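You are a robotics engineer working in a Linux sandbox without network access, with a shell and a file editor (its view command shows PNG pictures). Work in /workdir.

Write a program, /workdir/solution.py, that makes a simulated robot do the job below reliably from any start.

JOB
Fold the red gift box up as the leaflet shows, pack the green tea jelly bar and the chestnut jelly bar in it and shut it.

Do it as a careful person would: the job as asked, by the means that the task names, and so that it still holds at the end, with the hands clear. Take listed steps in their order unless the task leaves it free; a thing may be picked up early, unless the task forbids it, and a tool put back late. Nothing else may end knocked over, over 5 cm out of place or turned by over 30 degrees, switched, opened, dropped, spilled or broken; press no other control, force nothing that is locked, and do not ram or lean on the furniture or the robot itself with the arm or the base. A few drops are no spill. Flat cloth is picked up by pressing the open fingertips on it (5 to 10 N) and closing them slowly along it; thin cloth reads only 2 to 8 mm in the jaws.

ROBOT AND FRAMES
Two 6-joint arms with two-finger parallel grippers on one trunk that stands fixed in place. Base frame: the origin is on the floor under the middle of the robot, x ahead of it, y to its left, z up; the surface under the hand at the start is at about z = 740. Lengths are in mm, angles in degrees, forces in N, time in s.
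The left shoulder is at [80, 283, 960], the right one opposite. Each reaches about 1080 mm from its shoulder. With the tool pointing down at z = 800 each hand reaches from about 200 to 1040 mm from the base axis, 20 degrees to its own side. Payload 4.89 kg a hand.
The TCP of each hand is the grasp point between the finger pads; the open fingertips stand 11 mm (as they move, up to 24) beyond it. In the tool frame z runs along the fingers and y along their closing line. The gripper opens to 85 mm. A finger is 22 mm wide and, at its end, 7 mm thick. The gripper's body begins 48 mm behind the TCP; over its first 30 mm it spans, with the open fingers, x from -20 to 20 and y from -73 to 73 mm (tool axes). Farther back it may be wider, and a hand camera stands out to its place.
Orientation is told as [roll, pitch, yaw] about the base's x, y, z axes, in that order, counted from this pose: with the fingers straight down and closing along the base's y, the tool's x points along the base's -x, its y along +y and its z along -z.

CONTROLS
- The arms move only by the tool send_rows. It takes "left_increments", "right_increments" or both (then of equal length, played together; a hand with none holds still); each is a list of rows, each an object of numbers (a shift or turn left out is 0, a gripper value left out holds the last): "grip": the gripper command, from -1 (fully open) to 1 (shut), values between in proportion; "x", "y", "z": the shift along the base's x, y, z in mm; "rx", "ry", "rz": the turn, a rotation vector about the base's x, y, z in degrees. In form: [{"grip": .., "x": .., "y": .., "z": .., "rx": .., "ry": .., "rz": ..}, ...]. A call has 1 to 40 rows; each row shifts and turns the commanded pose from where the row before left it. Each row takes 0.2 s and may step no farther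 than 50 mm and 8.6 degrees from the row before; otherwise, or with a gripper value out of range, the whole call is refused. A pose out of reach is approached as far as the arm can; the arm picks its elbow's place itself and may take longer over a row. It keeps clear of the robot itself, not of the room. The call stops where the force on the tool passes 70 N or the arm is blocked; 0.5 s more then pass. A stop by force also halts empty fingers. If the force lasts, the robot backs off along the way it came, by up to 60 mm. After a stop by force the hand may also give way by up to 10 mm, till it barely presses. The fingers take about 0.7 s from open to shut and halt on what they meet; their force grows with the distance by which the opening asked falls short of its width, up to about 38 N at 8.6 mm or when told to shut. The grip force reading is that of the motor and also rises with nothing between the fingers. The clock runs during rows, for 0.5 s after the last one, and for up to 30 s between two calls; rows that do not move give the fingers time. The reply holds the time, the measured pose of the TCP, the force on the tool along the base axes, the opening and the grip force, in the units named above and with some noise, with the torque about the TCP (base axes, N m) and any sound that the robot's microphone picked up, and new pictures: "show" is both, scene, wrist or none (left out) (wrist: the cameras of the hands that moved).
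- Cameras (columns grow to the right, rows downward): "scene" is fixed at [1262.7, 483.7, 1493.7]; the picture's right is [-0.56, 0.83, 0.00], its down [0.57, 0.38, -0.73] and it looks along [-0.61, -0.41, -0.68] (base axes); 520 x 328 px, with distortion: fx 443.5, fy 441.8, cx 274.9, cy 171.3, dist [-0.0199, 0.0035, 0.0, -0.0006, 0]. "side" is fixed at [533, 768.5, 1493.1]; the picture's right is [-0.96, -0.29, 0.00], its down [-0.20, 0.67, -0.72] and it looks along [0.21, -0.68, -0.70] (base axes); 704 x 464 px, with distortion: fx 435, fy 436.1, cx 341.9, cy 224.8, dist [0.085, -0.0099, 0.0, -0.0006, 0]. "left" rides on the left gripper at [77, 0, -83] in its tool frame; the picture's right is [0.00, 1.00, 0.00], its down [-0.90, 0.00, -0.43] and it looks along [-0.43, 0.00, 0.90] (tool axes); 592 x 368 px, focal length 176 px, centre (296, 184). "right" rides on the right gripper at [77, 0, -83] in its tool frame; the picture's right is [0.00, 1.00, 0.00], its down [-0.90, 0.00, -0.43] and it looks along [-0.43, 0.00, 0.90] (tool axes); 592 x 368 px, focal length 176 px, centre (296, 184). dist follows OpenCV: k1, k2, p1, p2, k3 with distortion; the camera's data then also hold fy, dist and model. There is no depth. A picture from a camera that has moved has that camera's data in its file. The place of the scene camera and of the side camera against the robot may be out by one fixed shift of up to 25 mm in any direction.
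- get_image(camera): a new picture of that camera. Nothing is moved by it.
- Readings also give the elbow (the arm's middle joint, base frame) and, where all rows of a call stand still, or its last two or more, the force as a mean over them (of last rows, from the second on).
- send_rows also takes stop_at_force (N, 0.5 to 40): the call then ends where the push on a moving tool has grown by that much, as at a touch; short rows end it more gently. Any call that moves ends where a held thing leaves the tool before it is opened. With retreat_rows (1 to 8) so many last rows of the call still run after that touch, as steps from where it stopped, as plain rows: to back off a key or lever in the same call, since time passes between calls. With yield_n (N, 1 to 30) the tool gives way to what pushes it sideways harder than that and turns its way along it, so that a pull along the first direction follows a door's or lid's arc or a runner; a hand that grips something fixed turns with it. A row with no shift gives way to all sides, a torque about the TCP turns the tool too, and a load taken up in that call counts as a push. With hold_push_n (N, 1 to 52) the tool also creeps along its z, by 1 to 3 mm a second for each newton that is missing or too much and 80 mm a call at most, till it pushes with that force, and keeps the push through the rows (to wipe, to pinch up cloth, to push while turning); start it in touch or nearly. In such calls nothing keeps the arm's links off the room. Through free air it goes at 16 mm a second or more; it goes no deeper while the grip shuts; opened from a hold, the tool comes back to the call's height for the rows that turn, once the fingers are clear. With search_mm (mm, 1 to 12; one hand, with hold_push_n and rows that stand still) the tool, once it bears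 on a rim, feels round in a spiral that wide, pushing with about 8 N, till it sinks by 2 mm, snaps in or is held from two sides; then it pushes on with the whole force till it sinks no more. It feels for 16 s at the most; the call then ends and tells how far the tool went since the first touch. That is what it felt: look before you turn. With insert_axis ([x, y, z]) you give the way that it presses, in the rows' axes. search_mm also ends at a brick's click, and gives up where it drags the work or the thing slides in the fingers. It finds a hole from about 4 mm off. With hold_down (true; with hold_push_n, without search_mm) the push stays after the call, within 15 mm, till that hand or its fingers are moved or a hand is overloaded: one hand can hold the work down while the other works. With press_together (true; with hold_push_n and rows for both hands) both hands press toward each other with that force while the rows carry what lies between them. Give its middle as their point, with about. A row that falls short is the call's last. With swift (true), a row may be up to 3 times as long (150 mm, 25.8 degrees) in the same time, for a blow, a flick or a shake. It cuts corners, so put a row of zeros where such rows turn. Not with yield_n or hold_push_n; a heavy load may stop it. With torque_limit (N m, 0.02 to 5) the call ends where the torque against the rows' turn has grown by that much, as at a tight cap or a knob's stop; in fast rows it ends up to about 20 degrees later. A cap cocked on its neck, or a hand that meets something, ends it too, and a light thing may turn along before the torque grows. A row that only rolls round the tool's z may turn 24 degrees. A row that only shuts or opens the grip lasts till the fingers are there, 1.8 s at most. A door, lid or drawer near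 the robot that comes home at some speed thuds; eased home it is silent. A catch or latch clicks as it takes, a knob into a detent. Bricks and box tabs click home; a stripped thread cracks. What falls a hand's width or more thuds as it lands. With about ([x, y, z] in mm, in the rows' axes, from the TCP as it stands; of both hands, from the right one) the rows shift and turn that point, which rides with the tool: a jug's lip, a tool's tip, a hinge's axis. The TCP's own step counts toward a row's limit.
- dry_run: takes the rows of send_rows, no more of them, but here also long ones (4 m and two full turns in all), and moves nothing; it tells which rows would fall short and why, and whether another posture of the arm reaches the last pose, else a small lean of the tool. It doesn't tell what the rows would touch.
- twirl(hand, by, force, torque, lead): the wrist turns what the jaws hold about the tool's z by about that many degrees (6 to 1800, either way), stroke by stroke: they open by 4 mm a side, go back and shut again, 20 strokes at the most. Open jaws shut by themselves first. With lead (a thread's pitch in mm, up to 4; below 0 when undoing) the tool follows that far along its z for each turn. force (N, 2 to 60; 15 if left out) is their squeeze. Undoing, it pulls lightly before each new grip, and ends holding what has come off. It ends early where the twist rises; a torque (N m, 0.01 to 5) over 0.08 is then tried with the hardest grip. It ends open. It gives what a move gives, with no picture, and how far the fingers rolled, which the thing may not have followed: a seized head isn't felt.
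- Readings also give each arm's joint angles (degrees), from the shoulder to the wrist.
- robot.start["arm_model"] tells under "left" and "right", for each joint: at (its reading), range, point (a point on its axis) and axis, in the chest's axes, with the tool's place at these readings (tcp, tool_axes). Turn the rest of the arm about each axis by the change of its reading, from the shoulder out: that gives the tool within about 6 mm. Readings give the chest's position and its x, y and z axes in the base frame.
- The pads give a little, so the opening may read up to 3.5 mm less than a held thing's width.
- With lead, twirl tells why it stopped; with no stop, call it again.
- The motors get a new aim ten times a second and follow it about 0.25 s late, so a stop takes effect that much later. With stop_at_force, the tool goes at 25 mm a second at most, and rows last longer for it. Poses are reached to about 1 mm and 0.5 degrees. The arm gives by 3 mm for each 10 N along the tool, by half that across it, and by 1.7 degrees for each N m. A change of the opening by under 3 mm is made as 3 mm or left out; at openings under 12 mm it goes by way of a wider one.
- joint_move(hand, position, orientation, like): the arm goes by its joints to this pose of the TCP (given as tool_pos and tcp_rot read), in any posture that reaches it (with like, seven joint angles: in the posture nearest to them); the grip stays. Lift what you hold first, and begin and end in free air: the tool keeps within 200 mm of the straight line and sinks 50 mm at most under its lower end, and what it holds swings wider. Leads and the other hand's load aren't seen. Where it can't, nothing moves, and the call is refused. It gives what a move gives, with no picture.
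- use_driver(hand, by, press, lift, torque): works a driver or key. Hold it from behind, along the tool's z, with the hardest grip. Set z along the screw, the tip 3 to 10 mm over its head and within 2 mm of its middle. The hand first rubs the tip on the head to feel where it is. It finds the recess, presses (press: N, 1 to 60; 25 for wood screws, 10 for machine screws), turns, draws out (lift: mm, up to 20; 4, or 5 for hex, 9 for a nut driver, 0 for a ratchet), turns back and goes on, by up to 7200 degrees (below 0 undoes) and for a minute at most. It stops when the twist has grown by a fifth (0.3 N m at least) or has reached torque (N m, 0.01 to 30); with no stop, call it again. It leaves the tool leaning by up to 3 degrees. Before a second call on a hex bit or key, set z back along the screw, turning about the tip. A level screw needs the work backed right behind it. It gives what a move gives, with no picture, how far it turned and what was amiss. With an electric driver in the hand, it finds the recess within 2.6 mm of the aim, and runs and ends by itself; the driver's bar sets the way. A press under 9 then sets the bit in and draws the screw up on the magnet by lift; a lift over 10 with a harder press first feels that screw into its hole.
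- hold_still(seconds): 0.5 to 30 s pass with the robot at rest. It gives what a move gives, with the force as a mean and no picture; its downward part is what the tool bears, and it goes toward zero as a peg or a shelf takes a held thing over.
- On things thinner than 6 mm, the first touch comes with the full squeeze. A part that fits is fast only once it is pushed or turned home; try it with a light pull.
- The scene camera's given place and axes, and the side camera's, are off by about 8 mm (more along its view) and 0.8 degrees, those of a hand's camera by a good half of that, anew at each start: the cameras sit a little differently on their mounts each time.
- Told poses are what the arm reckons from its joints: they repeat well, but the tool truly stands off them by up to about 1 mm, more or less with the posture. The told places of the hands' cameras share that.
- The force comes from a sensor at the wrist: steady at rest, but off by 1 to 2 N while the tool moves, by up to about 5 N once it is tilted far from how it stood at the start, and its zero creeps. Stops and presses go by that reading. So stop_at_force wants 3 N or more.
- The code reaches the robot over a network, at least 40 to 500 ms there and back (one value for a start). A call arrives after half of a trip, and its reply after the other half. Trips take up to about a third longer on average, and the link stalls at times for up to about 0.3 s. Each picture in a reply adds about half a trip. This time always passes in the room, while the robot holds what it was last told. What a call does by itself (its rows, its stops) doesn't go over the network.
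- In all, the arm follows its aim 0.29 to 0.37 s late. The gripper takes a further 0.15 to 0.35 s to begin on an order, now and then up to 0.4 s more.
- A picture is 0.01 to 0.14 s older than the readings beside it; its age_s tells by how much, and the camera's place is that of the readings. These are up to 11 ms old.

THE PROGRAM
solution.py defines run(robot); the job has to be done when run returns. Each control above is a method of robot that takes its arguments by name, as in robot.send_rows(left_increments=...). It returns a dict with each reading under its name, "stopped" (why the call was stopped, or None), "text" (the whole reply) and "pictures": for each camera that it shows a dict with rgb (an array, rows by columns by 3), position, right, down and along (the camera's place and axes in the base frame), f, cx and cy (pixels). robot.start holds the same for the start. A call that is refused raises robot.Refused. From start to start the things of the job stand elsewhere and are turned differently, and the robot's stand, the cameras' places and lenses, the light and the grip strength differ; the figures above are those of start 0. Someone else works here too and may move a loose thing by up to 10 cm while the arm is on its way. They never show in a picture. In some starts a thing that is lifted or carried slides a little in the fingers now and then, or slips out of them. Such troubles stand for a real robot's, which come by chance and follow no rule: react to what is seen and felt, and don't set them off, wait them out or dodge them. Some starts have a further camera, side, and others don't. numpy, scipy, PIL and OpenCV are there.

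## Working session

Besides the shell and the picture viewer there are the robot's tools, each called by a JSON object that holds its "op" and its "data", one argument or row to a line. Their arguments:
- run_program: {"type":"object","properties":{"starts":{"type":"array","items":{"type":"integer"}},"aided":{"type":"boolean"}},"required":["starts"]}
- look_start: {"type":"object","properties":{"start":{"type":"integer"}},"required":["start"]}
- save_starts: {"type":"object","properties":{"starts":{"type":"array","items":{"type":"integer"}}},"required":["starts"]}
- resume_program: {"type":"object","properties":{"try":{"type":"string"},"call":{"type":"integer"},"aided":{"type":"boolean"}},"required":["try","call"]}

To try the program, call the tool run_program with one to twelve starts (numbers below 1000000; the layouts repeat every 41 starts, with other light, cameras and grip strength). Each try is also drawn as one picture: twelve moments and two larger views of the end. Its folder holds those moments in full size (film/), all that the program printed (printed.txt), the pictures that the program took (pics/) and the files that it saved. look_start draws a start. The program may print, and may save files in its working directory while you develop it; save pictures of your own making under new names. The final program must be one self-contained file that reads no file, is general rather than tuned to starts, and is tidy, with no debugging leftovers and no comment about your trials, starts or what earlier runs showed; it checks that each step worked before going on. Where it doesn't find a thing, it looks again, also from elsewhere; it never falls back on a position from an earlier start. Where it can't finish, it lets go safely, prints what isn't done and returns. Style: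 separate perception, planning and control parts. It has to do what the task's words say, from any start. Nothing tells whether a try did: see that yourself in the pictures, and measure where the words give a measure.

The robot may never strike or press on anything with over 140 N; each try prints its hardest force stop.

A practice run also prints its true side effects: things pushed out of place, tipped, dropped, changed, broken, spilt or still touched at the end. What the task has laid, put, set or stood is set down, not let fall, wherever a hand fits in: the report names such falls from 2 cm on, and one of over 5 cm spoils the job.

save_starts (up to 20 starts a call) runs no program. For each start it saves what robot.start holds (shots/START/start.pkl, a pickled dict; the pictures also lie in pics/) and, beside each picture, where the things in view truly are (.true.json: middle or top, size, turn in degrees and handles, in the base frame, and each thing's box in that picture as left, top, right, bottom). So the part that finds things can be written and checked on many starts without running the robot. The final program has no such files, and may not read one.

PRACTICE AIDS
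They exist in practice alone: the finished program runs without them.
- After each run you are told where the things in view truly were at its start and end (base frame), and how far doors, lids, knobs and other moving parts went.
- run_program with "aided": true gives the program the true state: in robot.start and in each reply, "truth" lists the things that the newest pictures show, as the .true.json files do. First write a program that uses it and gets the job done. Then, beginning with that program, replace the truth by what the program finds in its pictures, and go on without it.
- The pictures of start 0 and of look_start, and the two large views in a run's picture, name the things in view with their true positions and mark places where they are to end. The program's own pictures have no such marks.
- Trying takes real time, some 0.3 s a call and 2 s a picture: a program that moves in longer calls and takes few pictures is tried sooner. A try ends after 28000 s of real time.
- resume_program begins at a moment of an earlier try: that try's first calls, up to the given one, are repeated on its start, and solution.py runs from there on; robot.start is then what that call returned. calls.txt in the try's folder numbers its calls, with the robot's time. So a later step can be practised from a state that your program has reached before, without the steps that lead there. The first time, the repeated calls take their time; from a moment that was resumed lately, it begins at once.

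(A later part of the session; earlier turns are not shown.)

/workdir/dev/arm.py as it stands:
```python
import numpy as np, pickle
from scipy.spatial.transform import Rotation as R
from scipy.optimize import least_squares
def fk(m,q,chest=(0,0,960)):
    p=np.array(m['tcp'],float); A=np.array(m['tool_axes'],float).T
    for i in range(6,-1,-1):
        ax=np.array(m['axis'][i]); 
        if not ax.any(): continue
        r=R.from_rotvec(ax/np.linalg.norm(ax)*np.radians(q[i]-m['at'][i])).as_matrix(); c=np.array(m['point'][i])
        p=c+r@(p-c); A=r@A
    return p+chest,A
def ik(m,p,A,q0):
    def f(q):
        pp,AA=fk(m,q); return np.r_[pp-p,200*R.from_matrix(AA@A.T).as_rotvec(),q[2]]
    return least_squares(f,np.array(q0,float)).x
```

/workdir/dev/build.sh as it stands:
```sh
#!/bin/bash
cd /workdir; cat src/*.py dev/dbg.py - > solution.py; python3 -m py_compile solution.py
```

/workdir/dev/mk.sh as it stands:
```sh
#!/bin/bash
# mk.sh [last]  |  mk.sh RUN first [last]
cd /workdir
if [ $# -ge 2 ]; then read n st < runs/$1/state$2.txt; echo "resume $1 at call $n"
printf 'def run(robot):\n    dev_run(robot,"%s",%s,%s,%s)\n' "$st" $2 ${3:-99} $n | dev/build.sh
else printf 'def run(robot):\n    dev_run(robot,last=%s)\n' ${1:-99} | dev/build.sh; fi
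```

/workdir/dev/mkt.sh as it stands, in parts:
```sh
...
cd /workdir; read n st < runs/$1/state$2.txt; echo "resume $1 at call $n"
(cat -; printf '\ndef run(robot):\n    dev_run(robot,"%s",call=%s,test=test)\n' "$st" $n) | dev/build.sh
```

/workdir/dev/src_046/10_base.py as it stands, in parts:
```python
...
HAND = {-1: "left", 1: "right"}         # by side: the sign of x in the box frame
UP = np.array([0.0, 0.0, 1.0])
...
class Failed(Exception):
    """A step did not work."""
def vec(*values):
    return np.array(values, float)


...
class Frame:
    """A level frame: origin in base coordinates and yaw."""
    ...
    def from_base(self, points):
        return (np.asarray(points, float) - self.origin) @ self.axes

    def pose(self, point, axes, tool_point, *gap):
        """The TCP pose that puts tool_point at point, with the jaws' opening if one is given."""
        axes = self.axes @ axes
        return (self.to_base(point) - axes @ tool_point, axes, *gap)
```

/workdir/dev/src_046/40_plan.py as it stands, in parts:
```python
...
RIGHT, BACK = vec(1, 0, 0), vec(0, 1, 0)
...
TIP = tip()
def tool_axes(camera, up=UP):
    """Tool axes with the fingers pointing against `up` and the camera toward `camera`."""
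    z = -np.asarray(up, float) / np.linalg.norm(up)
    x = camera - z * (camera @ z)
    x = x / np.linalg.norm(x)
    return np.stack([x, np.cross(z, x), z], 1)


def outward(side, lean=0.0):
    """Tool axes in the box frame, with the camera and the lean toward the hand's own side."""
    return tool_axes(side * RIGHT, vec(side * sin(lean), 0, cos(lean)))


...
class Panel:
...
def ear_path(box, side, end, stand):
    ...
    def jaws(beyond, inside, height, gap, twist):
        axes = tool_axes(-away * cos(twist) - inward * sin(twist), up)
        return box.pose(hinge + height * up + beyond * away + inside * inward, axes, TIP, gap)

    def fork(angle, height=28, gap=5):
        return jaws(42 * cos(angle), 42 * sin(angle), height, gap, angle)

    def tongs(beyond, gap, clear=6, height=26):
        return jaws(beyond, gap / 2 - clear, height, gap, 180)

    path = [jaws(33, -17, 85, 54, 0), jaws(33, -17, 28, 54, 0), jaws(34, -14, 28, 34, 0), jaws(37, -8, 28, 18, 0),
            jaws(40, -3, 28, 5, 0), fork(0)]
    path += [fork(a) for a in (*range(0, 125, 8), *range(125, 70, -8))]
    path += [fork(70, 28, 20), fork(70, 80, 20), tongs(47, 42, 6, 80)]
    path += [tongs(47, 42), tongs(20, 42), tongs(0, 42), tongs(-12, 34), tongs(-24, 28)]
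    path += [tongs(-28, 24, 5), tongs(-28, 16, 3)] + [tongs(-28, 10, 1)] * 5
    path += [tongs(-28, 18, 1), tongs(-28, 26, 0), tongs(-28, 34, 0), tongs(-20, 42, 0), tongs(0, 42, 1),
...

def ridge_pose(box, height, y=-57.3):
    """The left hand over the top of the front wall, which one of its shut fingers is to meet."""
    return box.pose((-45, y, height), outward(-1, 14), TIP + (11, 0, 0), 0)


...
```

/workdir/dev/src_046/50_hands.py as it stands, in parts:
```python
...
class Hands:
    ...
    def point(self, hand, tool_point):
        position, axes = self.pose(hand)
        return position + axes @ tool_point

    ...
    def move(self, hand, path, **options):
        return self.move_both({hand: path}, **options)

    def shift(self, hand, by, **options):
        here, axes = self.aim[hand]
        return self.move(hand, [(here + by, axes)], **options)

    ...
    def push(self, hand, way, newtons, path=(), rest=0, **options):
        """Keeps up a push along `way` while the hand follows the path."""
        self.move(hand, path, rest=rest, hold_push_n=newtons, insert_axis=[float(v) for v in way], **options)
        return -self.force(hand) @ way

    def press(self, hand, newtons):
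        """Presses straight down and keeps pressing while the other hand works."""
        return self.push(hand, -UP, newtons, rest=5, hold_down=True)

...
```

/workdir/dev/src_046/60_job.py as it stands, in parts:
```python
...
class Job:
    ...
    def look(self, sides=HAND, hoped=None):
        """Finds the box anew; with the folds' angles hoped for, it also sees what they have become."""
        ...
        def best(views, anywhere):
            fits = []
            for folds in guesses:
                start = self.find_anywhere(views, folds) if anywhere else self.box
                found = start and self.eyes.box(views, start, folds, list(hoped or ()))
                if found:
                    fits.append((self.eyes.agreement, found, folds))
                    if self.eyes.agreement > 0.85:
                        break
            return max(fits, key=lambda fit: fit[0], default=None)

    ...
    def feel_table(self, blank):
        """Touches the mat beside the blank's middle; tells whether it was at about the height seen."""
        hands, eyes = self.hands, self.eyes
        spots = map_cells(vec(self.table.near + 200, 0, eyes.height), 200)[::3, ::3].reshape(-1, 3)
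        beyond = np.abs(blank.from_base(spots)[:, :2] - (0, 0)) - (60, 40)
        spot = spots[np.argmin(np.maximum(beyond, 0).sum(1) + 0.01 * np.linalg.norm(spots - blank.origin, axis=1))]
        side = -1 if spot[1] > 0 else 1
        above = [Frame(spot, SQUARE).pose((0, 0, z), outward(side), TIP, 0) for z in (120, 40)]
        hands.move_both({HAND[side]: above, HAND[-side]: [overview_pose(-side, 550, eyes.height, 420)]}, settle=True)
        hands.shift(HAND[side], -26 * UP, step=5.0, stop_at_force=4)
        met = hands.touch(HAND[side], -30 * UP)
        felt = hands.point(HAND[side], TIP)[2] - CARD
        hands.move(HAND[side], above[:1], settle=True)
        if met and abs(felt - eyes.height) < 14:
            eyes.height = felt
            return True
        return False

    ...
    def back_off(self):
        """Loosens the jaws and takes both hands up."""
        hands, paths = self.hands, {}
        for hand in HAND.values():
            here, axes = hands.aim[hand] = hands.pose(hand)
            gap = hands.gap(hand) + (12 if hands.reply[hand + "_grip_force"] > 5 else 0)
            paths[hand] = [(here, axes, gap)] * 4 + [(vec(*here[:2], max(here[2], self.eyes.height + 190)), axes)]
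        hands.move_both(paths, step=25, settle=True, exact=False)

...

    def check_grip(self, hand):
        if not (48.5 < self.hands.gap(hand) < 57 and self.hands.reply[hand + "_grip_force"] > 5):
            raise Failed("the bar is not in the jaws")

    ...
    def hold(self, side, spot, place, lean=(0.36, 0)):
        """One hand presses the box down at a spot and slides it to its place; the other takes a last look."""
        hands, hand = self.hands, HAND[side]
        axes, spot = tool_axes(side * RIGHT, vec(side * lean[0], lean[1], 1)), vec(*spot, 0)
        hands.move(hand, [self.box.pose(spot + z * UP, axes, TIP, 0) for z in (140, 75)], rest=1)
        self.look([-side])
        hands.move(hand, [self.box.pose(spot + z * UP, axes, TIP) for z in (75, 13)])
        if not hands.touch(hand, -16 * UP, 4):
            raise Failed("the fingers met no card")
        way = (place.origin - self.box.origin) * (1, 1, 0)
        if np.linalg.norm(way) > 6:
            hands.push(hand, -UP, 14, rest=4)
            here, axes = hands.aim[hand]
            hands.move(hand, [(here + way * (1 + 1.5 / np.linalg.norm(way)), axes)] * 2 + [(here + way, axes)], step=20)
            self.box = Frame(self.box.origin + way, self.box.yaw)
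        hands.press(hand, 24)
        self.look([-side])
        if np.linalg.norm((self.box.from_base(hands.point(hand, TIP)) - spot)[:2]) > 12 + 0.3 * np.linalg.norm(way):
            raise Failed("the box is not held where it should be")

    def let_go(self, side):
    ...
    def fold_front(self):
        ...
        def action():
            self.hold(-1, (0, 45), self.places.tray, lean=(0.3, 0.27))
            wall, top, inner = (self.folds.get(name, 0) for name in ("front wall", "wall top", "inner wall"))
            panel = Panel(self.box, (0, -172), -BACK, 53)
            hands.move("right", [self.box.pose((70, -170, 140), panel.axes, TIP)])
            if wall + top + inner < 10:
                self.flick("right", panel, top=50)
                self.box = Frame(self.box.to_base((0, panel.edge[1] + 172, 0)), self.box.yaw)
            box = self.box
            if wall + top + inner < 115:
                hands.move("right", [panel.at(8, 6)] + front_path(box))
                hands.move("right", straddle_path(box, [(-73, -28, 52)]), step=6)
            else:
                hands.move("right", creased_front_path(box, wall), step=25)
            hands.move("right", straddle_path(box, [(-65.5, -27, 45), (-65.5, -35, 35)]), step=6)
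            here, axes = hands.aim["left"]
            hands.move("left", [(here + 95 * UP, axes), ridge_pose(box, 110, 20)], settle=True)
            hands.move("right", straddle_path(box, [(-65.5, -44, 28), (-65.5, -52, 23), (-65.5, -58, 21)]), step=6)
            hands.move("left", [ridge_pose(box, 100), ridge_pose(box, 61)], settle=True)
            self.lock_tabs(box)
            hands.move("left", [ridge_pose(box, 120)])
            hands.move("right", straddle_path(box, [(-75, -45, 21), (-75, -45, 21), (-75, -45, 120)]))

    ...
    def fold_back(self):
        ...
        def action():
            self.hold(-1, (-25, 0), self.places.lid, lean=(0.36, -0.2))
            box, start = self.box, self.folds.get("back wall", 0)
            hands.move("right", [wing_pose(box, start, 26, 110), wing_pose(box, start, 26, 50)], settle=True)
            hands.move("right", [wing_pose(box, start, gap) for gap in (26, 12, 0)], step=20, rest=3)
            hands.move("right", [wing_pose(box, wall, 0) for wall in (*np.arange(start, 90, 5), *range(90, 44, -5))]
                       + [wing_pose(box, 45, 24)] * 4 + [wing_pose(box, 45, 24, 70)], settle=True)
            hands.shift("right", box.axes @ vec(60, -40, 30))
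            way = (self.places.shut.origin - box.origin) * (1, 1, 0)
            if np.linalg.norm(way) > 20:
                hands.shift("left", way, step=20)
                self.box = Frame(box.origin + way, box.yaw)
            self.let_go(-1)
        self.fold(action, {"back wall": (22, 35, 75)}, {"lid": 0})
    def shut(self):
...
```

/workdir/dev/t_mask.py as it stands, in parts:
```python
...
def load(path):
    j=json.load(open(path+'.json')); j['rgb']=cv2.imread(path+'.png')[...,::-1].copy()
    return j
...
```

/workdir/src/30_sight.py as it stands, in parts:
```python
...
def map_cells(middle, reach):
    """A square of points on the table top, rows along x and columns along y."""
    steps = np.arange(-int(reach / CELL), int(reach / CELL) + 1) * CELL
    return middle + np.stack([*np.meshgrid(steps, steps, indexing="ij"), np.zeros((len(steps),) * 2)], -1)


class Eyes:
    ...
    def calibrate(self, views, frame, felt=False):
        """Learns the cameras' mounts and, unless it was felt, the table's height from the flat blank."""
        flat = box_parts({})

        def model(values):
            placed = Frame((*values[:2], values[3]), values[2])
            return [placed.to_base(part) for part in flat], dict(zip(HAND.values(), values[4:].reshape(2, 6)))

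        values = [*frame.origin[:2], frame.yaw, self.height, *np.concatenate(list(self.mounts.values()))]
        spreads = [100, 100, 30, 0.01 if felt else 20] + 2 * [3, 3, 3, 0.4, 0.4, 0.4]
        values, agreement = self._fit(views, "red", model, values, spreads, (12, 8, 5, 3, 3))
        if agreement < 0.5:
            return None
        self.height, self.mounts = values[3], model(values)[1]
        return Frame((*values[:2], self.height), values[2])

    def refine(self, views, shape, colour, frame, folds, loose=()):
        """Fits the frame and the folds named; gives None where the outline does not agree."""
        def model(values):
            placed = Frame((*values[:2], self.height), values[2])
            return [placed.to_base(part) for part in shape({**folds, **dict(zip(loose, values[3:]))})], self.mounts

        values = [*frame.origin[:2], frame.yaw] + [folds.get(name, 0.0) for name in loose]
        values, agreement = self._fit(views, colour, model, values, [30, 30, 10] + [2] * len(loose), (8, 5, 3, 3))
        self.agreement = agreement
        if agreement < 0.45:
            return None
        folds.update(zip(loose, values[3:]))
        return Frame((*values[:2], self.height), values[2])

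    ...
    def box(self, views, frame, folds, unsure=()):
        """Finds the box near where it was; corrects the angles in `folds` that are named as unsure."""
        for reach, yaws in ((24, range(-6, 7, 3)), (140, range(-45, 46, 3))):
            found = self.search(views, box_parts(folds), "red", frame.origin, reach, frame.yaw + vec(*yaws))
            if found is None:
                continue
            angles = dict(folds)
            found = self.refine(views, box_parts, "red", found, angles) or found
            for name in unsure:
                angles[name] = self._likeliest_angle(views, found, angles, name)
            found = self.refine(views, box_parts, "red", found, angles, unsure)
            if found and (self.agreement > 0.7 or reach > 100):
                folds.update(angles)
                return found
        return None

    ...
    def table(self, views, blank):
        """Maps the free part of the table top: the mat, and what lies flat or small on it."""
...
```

```bash
cd /workdir; python3 - <<'E'
def sub(p,pairs):
    s=open(p).read()
    for a,b in pairs:
        assert s.count(a)==1,(p,a,s.count(a))
        s=s.replace(a,b)
    open(p,'w').write(s)
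sub('src/30_sight.py',[("if agreement < 0.45:","if agreement < 0.55:"),("self.agreement > 0.7 or reach","self.agreement > 0.8 or reach"),("if agreement < 0.5:\n","if agreement < 0.65:\n")])
sub('src/40_plan.py',[
('''        return jaws(beyond, gap / 2 - clear, height, gap, 180)

    path = [jaws(33, -17, 85, 54, 0), jaws(33, -17, 28, 54, 0), jaws(34, -14, 28, 34, 0), jaws(37, -8, 28, 18, 0),
            jaws(40, -3, 28, 5, 0), fork(0)]
    path += [fork(a) for a in (*range(0, 125, 8), *range(125, 70, -8))]
    path += [fork(70, 28, 20), fork(70, 80, 20), tongs(47, 42, 6, 80)]
    path += [tongs(47, 42), tongs(20, 42), tongs(0, 42), tongs(-12, 34), tongs(-24, 28)]
''','''        return jaws(beyond, gap / 2 - clear, height, gap, 90 - 90 * end)

    path = [jaws(31, -17, 85, 62, 14), jaws(31, -17, 28, 62, 14), jaws(33, -12, 28, 42, 14), jaws(36, -5, 28, 26, 14),
            jaws(39, 3, 28, 14, 14), fork(14), fork(14)]
    path += [fork(a) for a in (*range(21, 125, 8), *range(125, 70, -8))]
    path += [fork(70, 28, 20), fork(70, 80, 20), tongs(47, 53, 17, 80)]
    path += [tongs(47, 53, 17), tongs(20, 53, 17), tongs(0, 53, 17), tongs(-12, 44, 15), tongs(-24, 32, 9)]
'''),
('''def ridge_pose(box, height, y=-57.3):
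    """The left hand over the top of the front wall, which one of its shut fingers is to meet."""
    return box.pose((-45, y, height), outward(-1, 14), TIP + (11, 0, 0), 0)
''','''def ridge_pose(box, height, x=-55):
    """The left hand's shut fingers across the top of the front wall, tipped so as to bear on the inner wall."""
    return box.pose((x, -60, height), tool_axes(-BACK, vec(-0.5, 0.18, 1)), TIP - (0, 7, 0), 0)
''')])
sub('src/60_job.py',[
('''                if found:
                    fits.append((self.eyes.agreement, found, folds))
                    if self.eyes.agreement > 0.85:
                        break
''','''                if found:
                    fits.append((self.eyes.agreement + 0.02 * (folds is guesses[0]), found, folds))
'''),
('''        way = (place.origin - self.box.origin) * (1, 1, 0)
        if np.linalg.norm(way) > 6:
            hands.push(hand, -UP, 14, rest=4)
            here, axes = hands.aim[hand]
            hands.move(hand, [(here + way * (1 + 1.5 / np.linalg.norm(way)), axes)] * 2 + [(here + way, axes)], step=20)
            self.box = Frame(self.box.origin + way, self.box.yaw)
        hands.press(hand, 24)
        self.look([-side])
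        if np.linalg.norm((self.box.from_base(hands.point(hand, TIP)) - spot)[:2]) > 12 + 0.3 * np.linalg.norm(way):
            raise Failed("the box is not held where it should be")
''','''        way = self.slide(hand, place)
        hands.press(hand, 24)
        self.look([-side])
        if np.linalg.norm((self.box.from_base(hands.point(hand, TIP)) - spot)[:2]) > 12 + 0.5 * way:
            raise Failed("the box is not held where it should be")

    def slide(self, hand, place):
        """Slides the box to a place with the fingertips that touch it; tells how far that is."""
        hands, way = self.hands, (place.origin - self.box.origin) * (1, 1, 0)
        length = np.linalg.norm(way)
        if length > 8:
            hands.push(hand, -UP, 14, rest=4)
            here, axes = hands.aim[hand]
            there = here + 1.25 * way       # the fingertips slip a little
            hands.move(hand, [(there + 1.5 * way / length, axes)] * 2 + [(there, axes)], step=15)
            self.box = Frame(self.box.origin + way, self.box.yaw)
        return length
'''),
('''            way = (self.places.shut.origin - box.origin) * (1, 1, 0)
            if np.linalg.norm(way) > 20:
                hands.shift("left", way, step=20)
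                self.box = Frame(box.origin + way, box.yaw)
''','''            self.slide("left", self.places.shut)
'''),
('ridge_pose(box, 110, 20)], settle=True)','ridge_pose(box, 125, -100)], settle=True)'),
('[ridge_pose(box, 100), ridge_pose(box, 61)]','[ridge_pose(box, 75), ridge_pose(box, 61)]'),
('hands.move("left", [ridge_pose(box, 120)])','hands.move("left", [ridge_pose(box, 75), ridge_pose(box, 140, -120)])'),
])
E
python3 - <<'E'
exec(''.join(open(f'/workdir/src/{n}').read() for n in ('10_base.py','20_shapes.py','30_sight.py','40_plan.py')))
np.set_printoptions(suppress=True,precision=2)
a=tool_axes(-BACK, vec(-0.5, 0.18, 1)); print(a)
for x in (-11,11):
  for y in (-7,7): print(x,y,a@vec(x,y,0))
E
cat dev/t_reach.py
```

```text
[[-0.07 -0.89  0.44]
 [-0.99  0.   -0.16]
 [ 0.14 -0.45 -0.88]]
-11 -7 [ 7.04 10.86  1.57]
-11 7 [-5.48 10.86 -4.69]
11 -7 [  5.48 -10.86   4.69]
11 7 [ -7.04 -10.86  -1.57]
import sys,pickle,glob; sys.path.insert(0,'dev')
exec(''.join(open(f).read() for f in sorted(glob.glob('src/[1-4]*.py'))))
from arm import *
st=pickle.load(open('shots/31/start.pkl','rb')); M=st['arm_model']
np.set_printoptions(suppress=True,precision=0,linewidth=200)
print(M['right']['range'],M['left']['range'])
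def chk(name,hand,path):
    m=M[hand]; q=np.array(st[hand+'_joint angles'],float); Q=[];E=0
    for p,A,*_ in path:
        q=ik(m,p,A,q); Q.append(q); E=max(E,np.linalg.norm(fk(m,q)[0]-p))
    Q=np.array(Q); print(f'{name:14s}{hand[0]} err {E:.0f}',Q.min(0)[[0,1,3,4,5,6]],Q.max(0)[[0,1,3,4,5,6]])
for x in (383,473,590):
    b=Frame((x,0,740),-90); print('box',x)
    chk('wing','right',[wing_pose(b,0,0,110)]+[wing_pose(b,w,0) for w in range(0,91,10)]+[wing_pose(b,45,0,70)])
    chk('flap','right',[b.pose((110,280,140),tool_axes(BACK),TIP)]+Panel(b,(20,283.5),BACK,44.8).fold(120))
    chk('lid','right',sum(lid_paths(b,30,0),[])+[lid_pose(b,90,91)]); chk('stop','left',[stop_pose(b,25,150),stop_pose(b),stop_pose(b,60,165)])
    chk('tuck','left',[tuck_pose(b,58,50,off=70),tuck_pose(b,70,116)])
for x in (463,590,698):
    b=Frame((x,0,740),-90); print('tray',x)
    chk('front','right',front_path(b))
    chk('cfront','right',creased_front_path(b,50))
    chk('ridge','left',[ridge_pose(b,110,20),ridge_pose(b,50)])
    for s in HAND:
        for e in (1,-1): chk(f'ear{e}',HAND[s],ear_path(b,s,e,86))
```

```bash
cd /workdir; sed -i 's/vec(-0.5, 0.18, 1)), TIP - (0, 7, 0), 0)/vec(-0.5, 0.18, 1)), TIP + (0, 7, 0), 0)/' src/40_plan.py; sed -i 's/ridge_pose(b,110,20)/ridge_pose(b,125,-100)/' dev/t_reach.py; python3 dev/t_reach.py
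```

```text
[[-170.0, 170.0], [-95.0, 112.0], [0.0, 0.0], [2.0, 164.0], [-66.0, 273.0], [-170.0, 170.0], [-175.0, 175.0]] [[-170.0, 170.0], [-95.0, 112.0], [0.0, 0.0], [2.0, 164.0], [-66.0, 273.0], [-170.0, 170.0], [-175.0, 175.0]]
box 383
wing          r err 0 [16. 14. 65. 69. 79. 12.] [ 39.  52. 140. 193. 115.  31.]
flap          r err 0 [ 16.  31.  79. 117.  90. 196.] [ 25.  48.  91. 130.  90. 205.]
lid           r err 0 [ -9.  18. 125. 129.  30. -18.] [ -1.  42. 153. 178.  31.  -3.]
stop          l err 0 [ 62.  12. 123. 148. 119. -33.] [ 68.  32. 125. 174. 120. -25.]
tuck          l err 0 [ 45.  -2. 140. 167.  97. -50.] [ 50.  21. 142. 192. 100. -46.]
box 473
wing          r err 0 [15. 22. 50. 69. 82. 12.] [ 33.  58. 133. 206. 115.  24.]
flap          r err 0 [ 14.  41.  60. 109.  90. 194.] [ 22.  57.  74. 122.  90. 202.]
lid           r err 0 [ -8.  28. 110. 126.  30. -15.] [ -1.  46. 140. 167.  31.  -3.]
stop          l err 0 [ 53.  15. 119. 154. 116. -42.] [ 59.  35. 120. 177. 118. -36.]
tuck          l err 0 [ 36.   4. 134. 168.  93. -58.] [ 40.  24. 135. 189.  95. -55.]
box 590
wing          r err 0 [14. 31. 28. 69. 85. 13.] [ 28.  66. 119. 221. 114.  18.]
flap          r err 0 [ 12.  59.  13.  88.  90. 192.] [ 19.  80.  46. 108.  90. 199.]
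lid           r err 0 [ -6.  37.  89. 119.  30. -12.] [ -1.  54. 121. 156.  31.  -2.]
stop          l err 0 [ 43.  21. 110. 158. 112. -52.] [ 48.  40. 113. 175. 114. -47.]
tuck          l err 0 [ 28.  13. 122. 166.  89. -65.] [ 31.  30. 123. 182.  90. -63.]
tray 463
front         r err 0 [ 32.  19. 113. 136.  90. -58.] [ 46.  23. 129. 152.  90.  46.]
cfront        r err 0 [ 32.  12. 119. 141.  90. -58.] [ 49.  32. 137. 196. 118. -48.]
ridge         l err 0 [ 11.   5. 129. 129.  62.   7.] [ 16.  18. 130. 146.  62.  14.]
ear1          l err 0 [  17.   23.  104.  132.   86. -101.] [ 24.  32. 117. 144.  86.  23.]
ear-1         l err 0 [  24.    6.  123.  140.   86. -142.] [ 31.  22. 135. 152.  87.  29.]
ear1          r err 0 [  17.   23.  104.  132.   86. -101.] [ 24.  32. 117. 144.  86.  23.]
ear-1         r err 0 [  24.    6.  123.  140.   86. -142.] [ 31.  22. 135. 152.  87.  29.]
tray 590
front         r err 0 [ 26.  27.  97. 130.  90. -64.] [ 36.  33. 118. 146.  90.  36.]
cfront        r err 0 [ 25.  20. 103. 134.  90. -65.] [ 37.  36. 127. 195. 112. -59.]
ridge         l err 0 [  8.  18. 111. 123.  62.   5.] [ 13.  28. 111. 136.  63.  10.]
ear1          l err 0 [  14.   36.   83.  123.   86. -105.] [ 20.  43.  98. 135.  86.  18.]
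ear-1         l err 0 [  19.   18.  106.  134.   86. -147.] [ 24.  31. 119. 145.  86.  22.]
ear1          r err 0 [  14.   36.   83.  123.   86. -106.] [ 20.  43.  98. 135.  86.  18.]
ear-1         r err 0 [  19.   18.  106.  134.   86. -147.] [ 24.  31. 119. 145.  86.  22.]
tray 698
front         r err 0 [ 22.  34.  79. 122.  90. -68.] [ 30.  43. 105. 140.  90.  30.]
cfront        r err 0 [ 22.  27.  86. 126.  90. -68.] [ 30.  41. 114. 189. 108. -65.]
ridge         l err 0 [  7.  30.  93. 116.  62.   3.] [ 11.  38.  93. 126.  63.   7.]
ear1          l err 0 [  12.   46.   59.  112.   86. -108.] [ 17.  55.  78. 126.  86.  16.]
ear-1         l err 0 [  15.   28.   89.  128.   86. -151.] [ 20.  40. 103. 138.  86.  19.]
ear1          r err 0 [  12.   46.   59.  112.   86. -108.] [ 17.  55.  78. 126.  86.  16.]
ear-1         r err 0 [  15.   28.   89.  128.   86. -151.] [ 20.  40. 103. 138.  86.  19.]
```

```bash
cd /workdir; python3 - <<'E'
def sub(p,pairs):
    s=open(p).read()
    for a,b in pairs:
        assert s.count(a)==1,(p,a,s.count(a))
        s=s.replace(a,b)
    open(p,'w').write(s)
sub('src/60_job.py',[
('''        """Loosens the jaws and takes both hands up."""
        hands, paths = self.hands, {}
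        for hand in HAND.values():
            here, axes = hands.aim[hand] = hands.pose(hand)
            gap = hands.gap(hand) + (12 if hands.reply[hand + "_grip_force"] > 5 else 0)
''','''        """Sets down a bar that is held, loosens the jaws and takes both hands up."""
        hands, paths = self.hands, {}
        for hand in HAND.values():
            hands.aim[hand] = hands.pose(hand)
            if self.holds_bar(hand):
                hands.shift(hand, -90 * UP, step=5, stop_at_force=4, exact=False)
            here, axes = hands.aim[hand]
            gap = hands.gap(hand) + (12 if hands.reply[hand + "_grip_force"] > 5 else 0)
'''),
('''    def check_grip(self, hand):
        if not (48.5 < self.hands.gap(hand) < 57 and self.hands.reply[hand + "_grip_force"] > 5):
''','''    def holds_bar(self, hand):
        return 48.5 < self.hands.gap(hand) < 57 and self.hands.reply[hand + "_grip_force"] > 5

    def check_grip(self, hand):
        if not self.holds_bar(hand):
'''),
('"""Touches the mat beside the blank\'s middle; tells whether it was at about the height seen."""','"""Touches the blank\'s floor; tells whether it was at about the height seen."""'),
('''        spots = map_cells(vec(self.table.near + 200, 0, eyes.height), 200)[::3, ::3].reshape(-1, 3)
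        beyond = np.abs(blank.from_base(spots)[:, :2] - (0, 0)) - (60, 40)
        spot = spots[np.argmin(np.maximum(beyond, 0).sum(1) + 0.01 * np.linalg.norm(spots - blank.origin, axis=1))]
''','''        spot = blank.origin
'''),
])
open('src/70_run.py','w').write('''

def run(robot):
    job = Job(robot)
    steps = job.steps()
    for index, (what, step) in enumerate(steps):
        try:
            step()
        except (Failed, robot.Refused) as trouble:
            print(f"Could not {what}: {trouble}.")
            print("Not done:", "; ".join(name for name, _ in steps[index:]) + ".")
            try:
                job.back_off()
            except (Failed, robot.Refused) as trouble:
                print("The hands are not clear:", trouble)
            return
    print("The box is folded, both bars are in it and the lid is shut.")
''')
E
python3 - <<'E'
import json,glob,numpy as np
# how near do the bars lie to the middle of the blank's floor?
for s in range(40):
    T={}
    for f in glob.glob(f'/workdir/shots/{s}/pics/*.true.json'):
        j=json.load(open(f)); j=j['things'] if isinstance(j,dict) else j
        for t in j: T[t['name']]=t
    b=T['red gift box']; c=np.array(b['centre'][:2])
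    print(s,c,b['yaw'],[int(np.linalg.norm(np.array(T[n]['centre'][:2])-c)) for n in T if 'jelly' in n],end=' | ')
    if s%3==2: print()
E
```

```text
0 [637. 124.] -113.0 [340, 485] | 1 [577. -79.] 119.0 [358, 330] | 2 [671. 177.] 145.0 [302, 332] | 
3 [ 607. -129.] 16.0 [432, 248] | 4 [791. 100.] 93.0 [208, 313] | 5 [ 714. -118.] 114.0 [411, 231] | 
6 [712. -41.] 66.0 [343, 316] | 7 [ 699. -117.] -17.0 [421, 327] | 8 [569. -59.] -92.0 [353, 272] | 
9 [684. 161.] 135.0 [376, 343] | 10 [641.  70.] -135.0 [316, 383] | 11 [ 633. -106.] -63.0 [321, 363] | 
12 [728.  47.] 116.0 [268, 357] | 13 [805. -89.] -6.0 [455, 263] | 14 [749. 112.] -171.0 [255, 462] | 
15 [561. -88.] 115.0 [403, 287] | 16 [ 652. -103.] 175.0 [395, 297] | 17 [691.  18.] 119.0 [295, 363] | 
18 [751. -21.] 6.0 [344, 253] | 19 [721. 146.] 100.0 [294, 217] | 20 [ 832. -123.] 58.0 [351, 275] | 
21 [788. -35.] 38.0 [332, 288] | 22 [ 651. -139.] -10.0 [453, 282] | 23 [588. -44.] 21.0 [403, 290] | 
24 [822. 107.] 146.0 [305, 376] | 25 [749. -32.] 96.0 [290, 263] | 26 [664.  10.] -165.0 [289, 343] | 
27 [ 787. -135.] 92.0 [320, 336] | 28 [723. -34.] -27.0 [320, 295] | 29 [605. -62.] -99.0 [306, 370] | 
30 [746.   4.] 47.0 [297, 291] | 31 [682.  48.] 47.0 [211, 328] | 32 [761. -65.] 69.0 [371, 339] | 
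33 [739.   4.] -80.0 [345, 259] | 34 [768. 172.] -125.0 [219, 487] | 35 [789. -78.] 165.0 [417, 266] | 
36 [ 650. -123.] -18.0 [437, 254] | 37 [736. -24.] -82.0 [315, 268] | 38 [791. -21.] 37.0 [336, 278] | 
39 [745.  -8.] -178.0 [321, 296] | 
```

```bash
cd /workdir; sed -i 's#cat src/\*.py dev/dbg.py#cat src/[1-6]*.py dev/dbg.py#' dev/build.sh; dev/mk.sh
```

```text
(no output)
```

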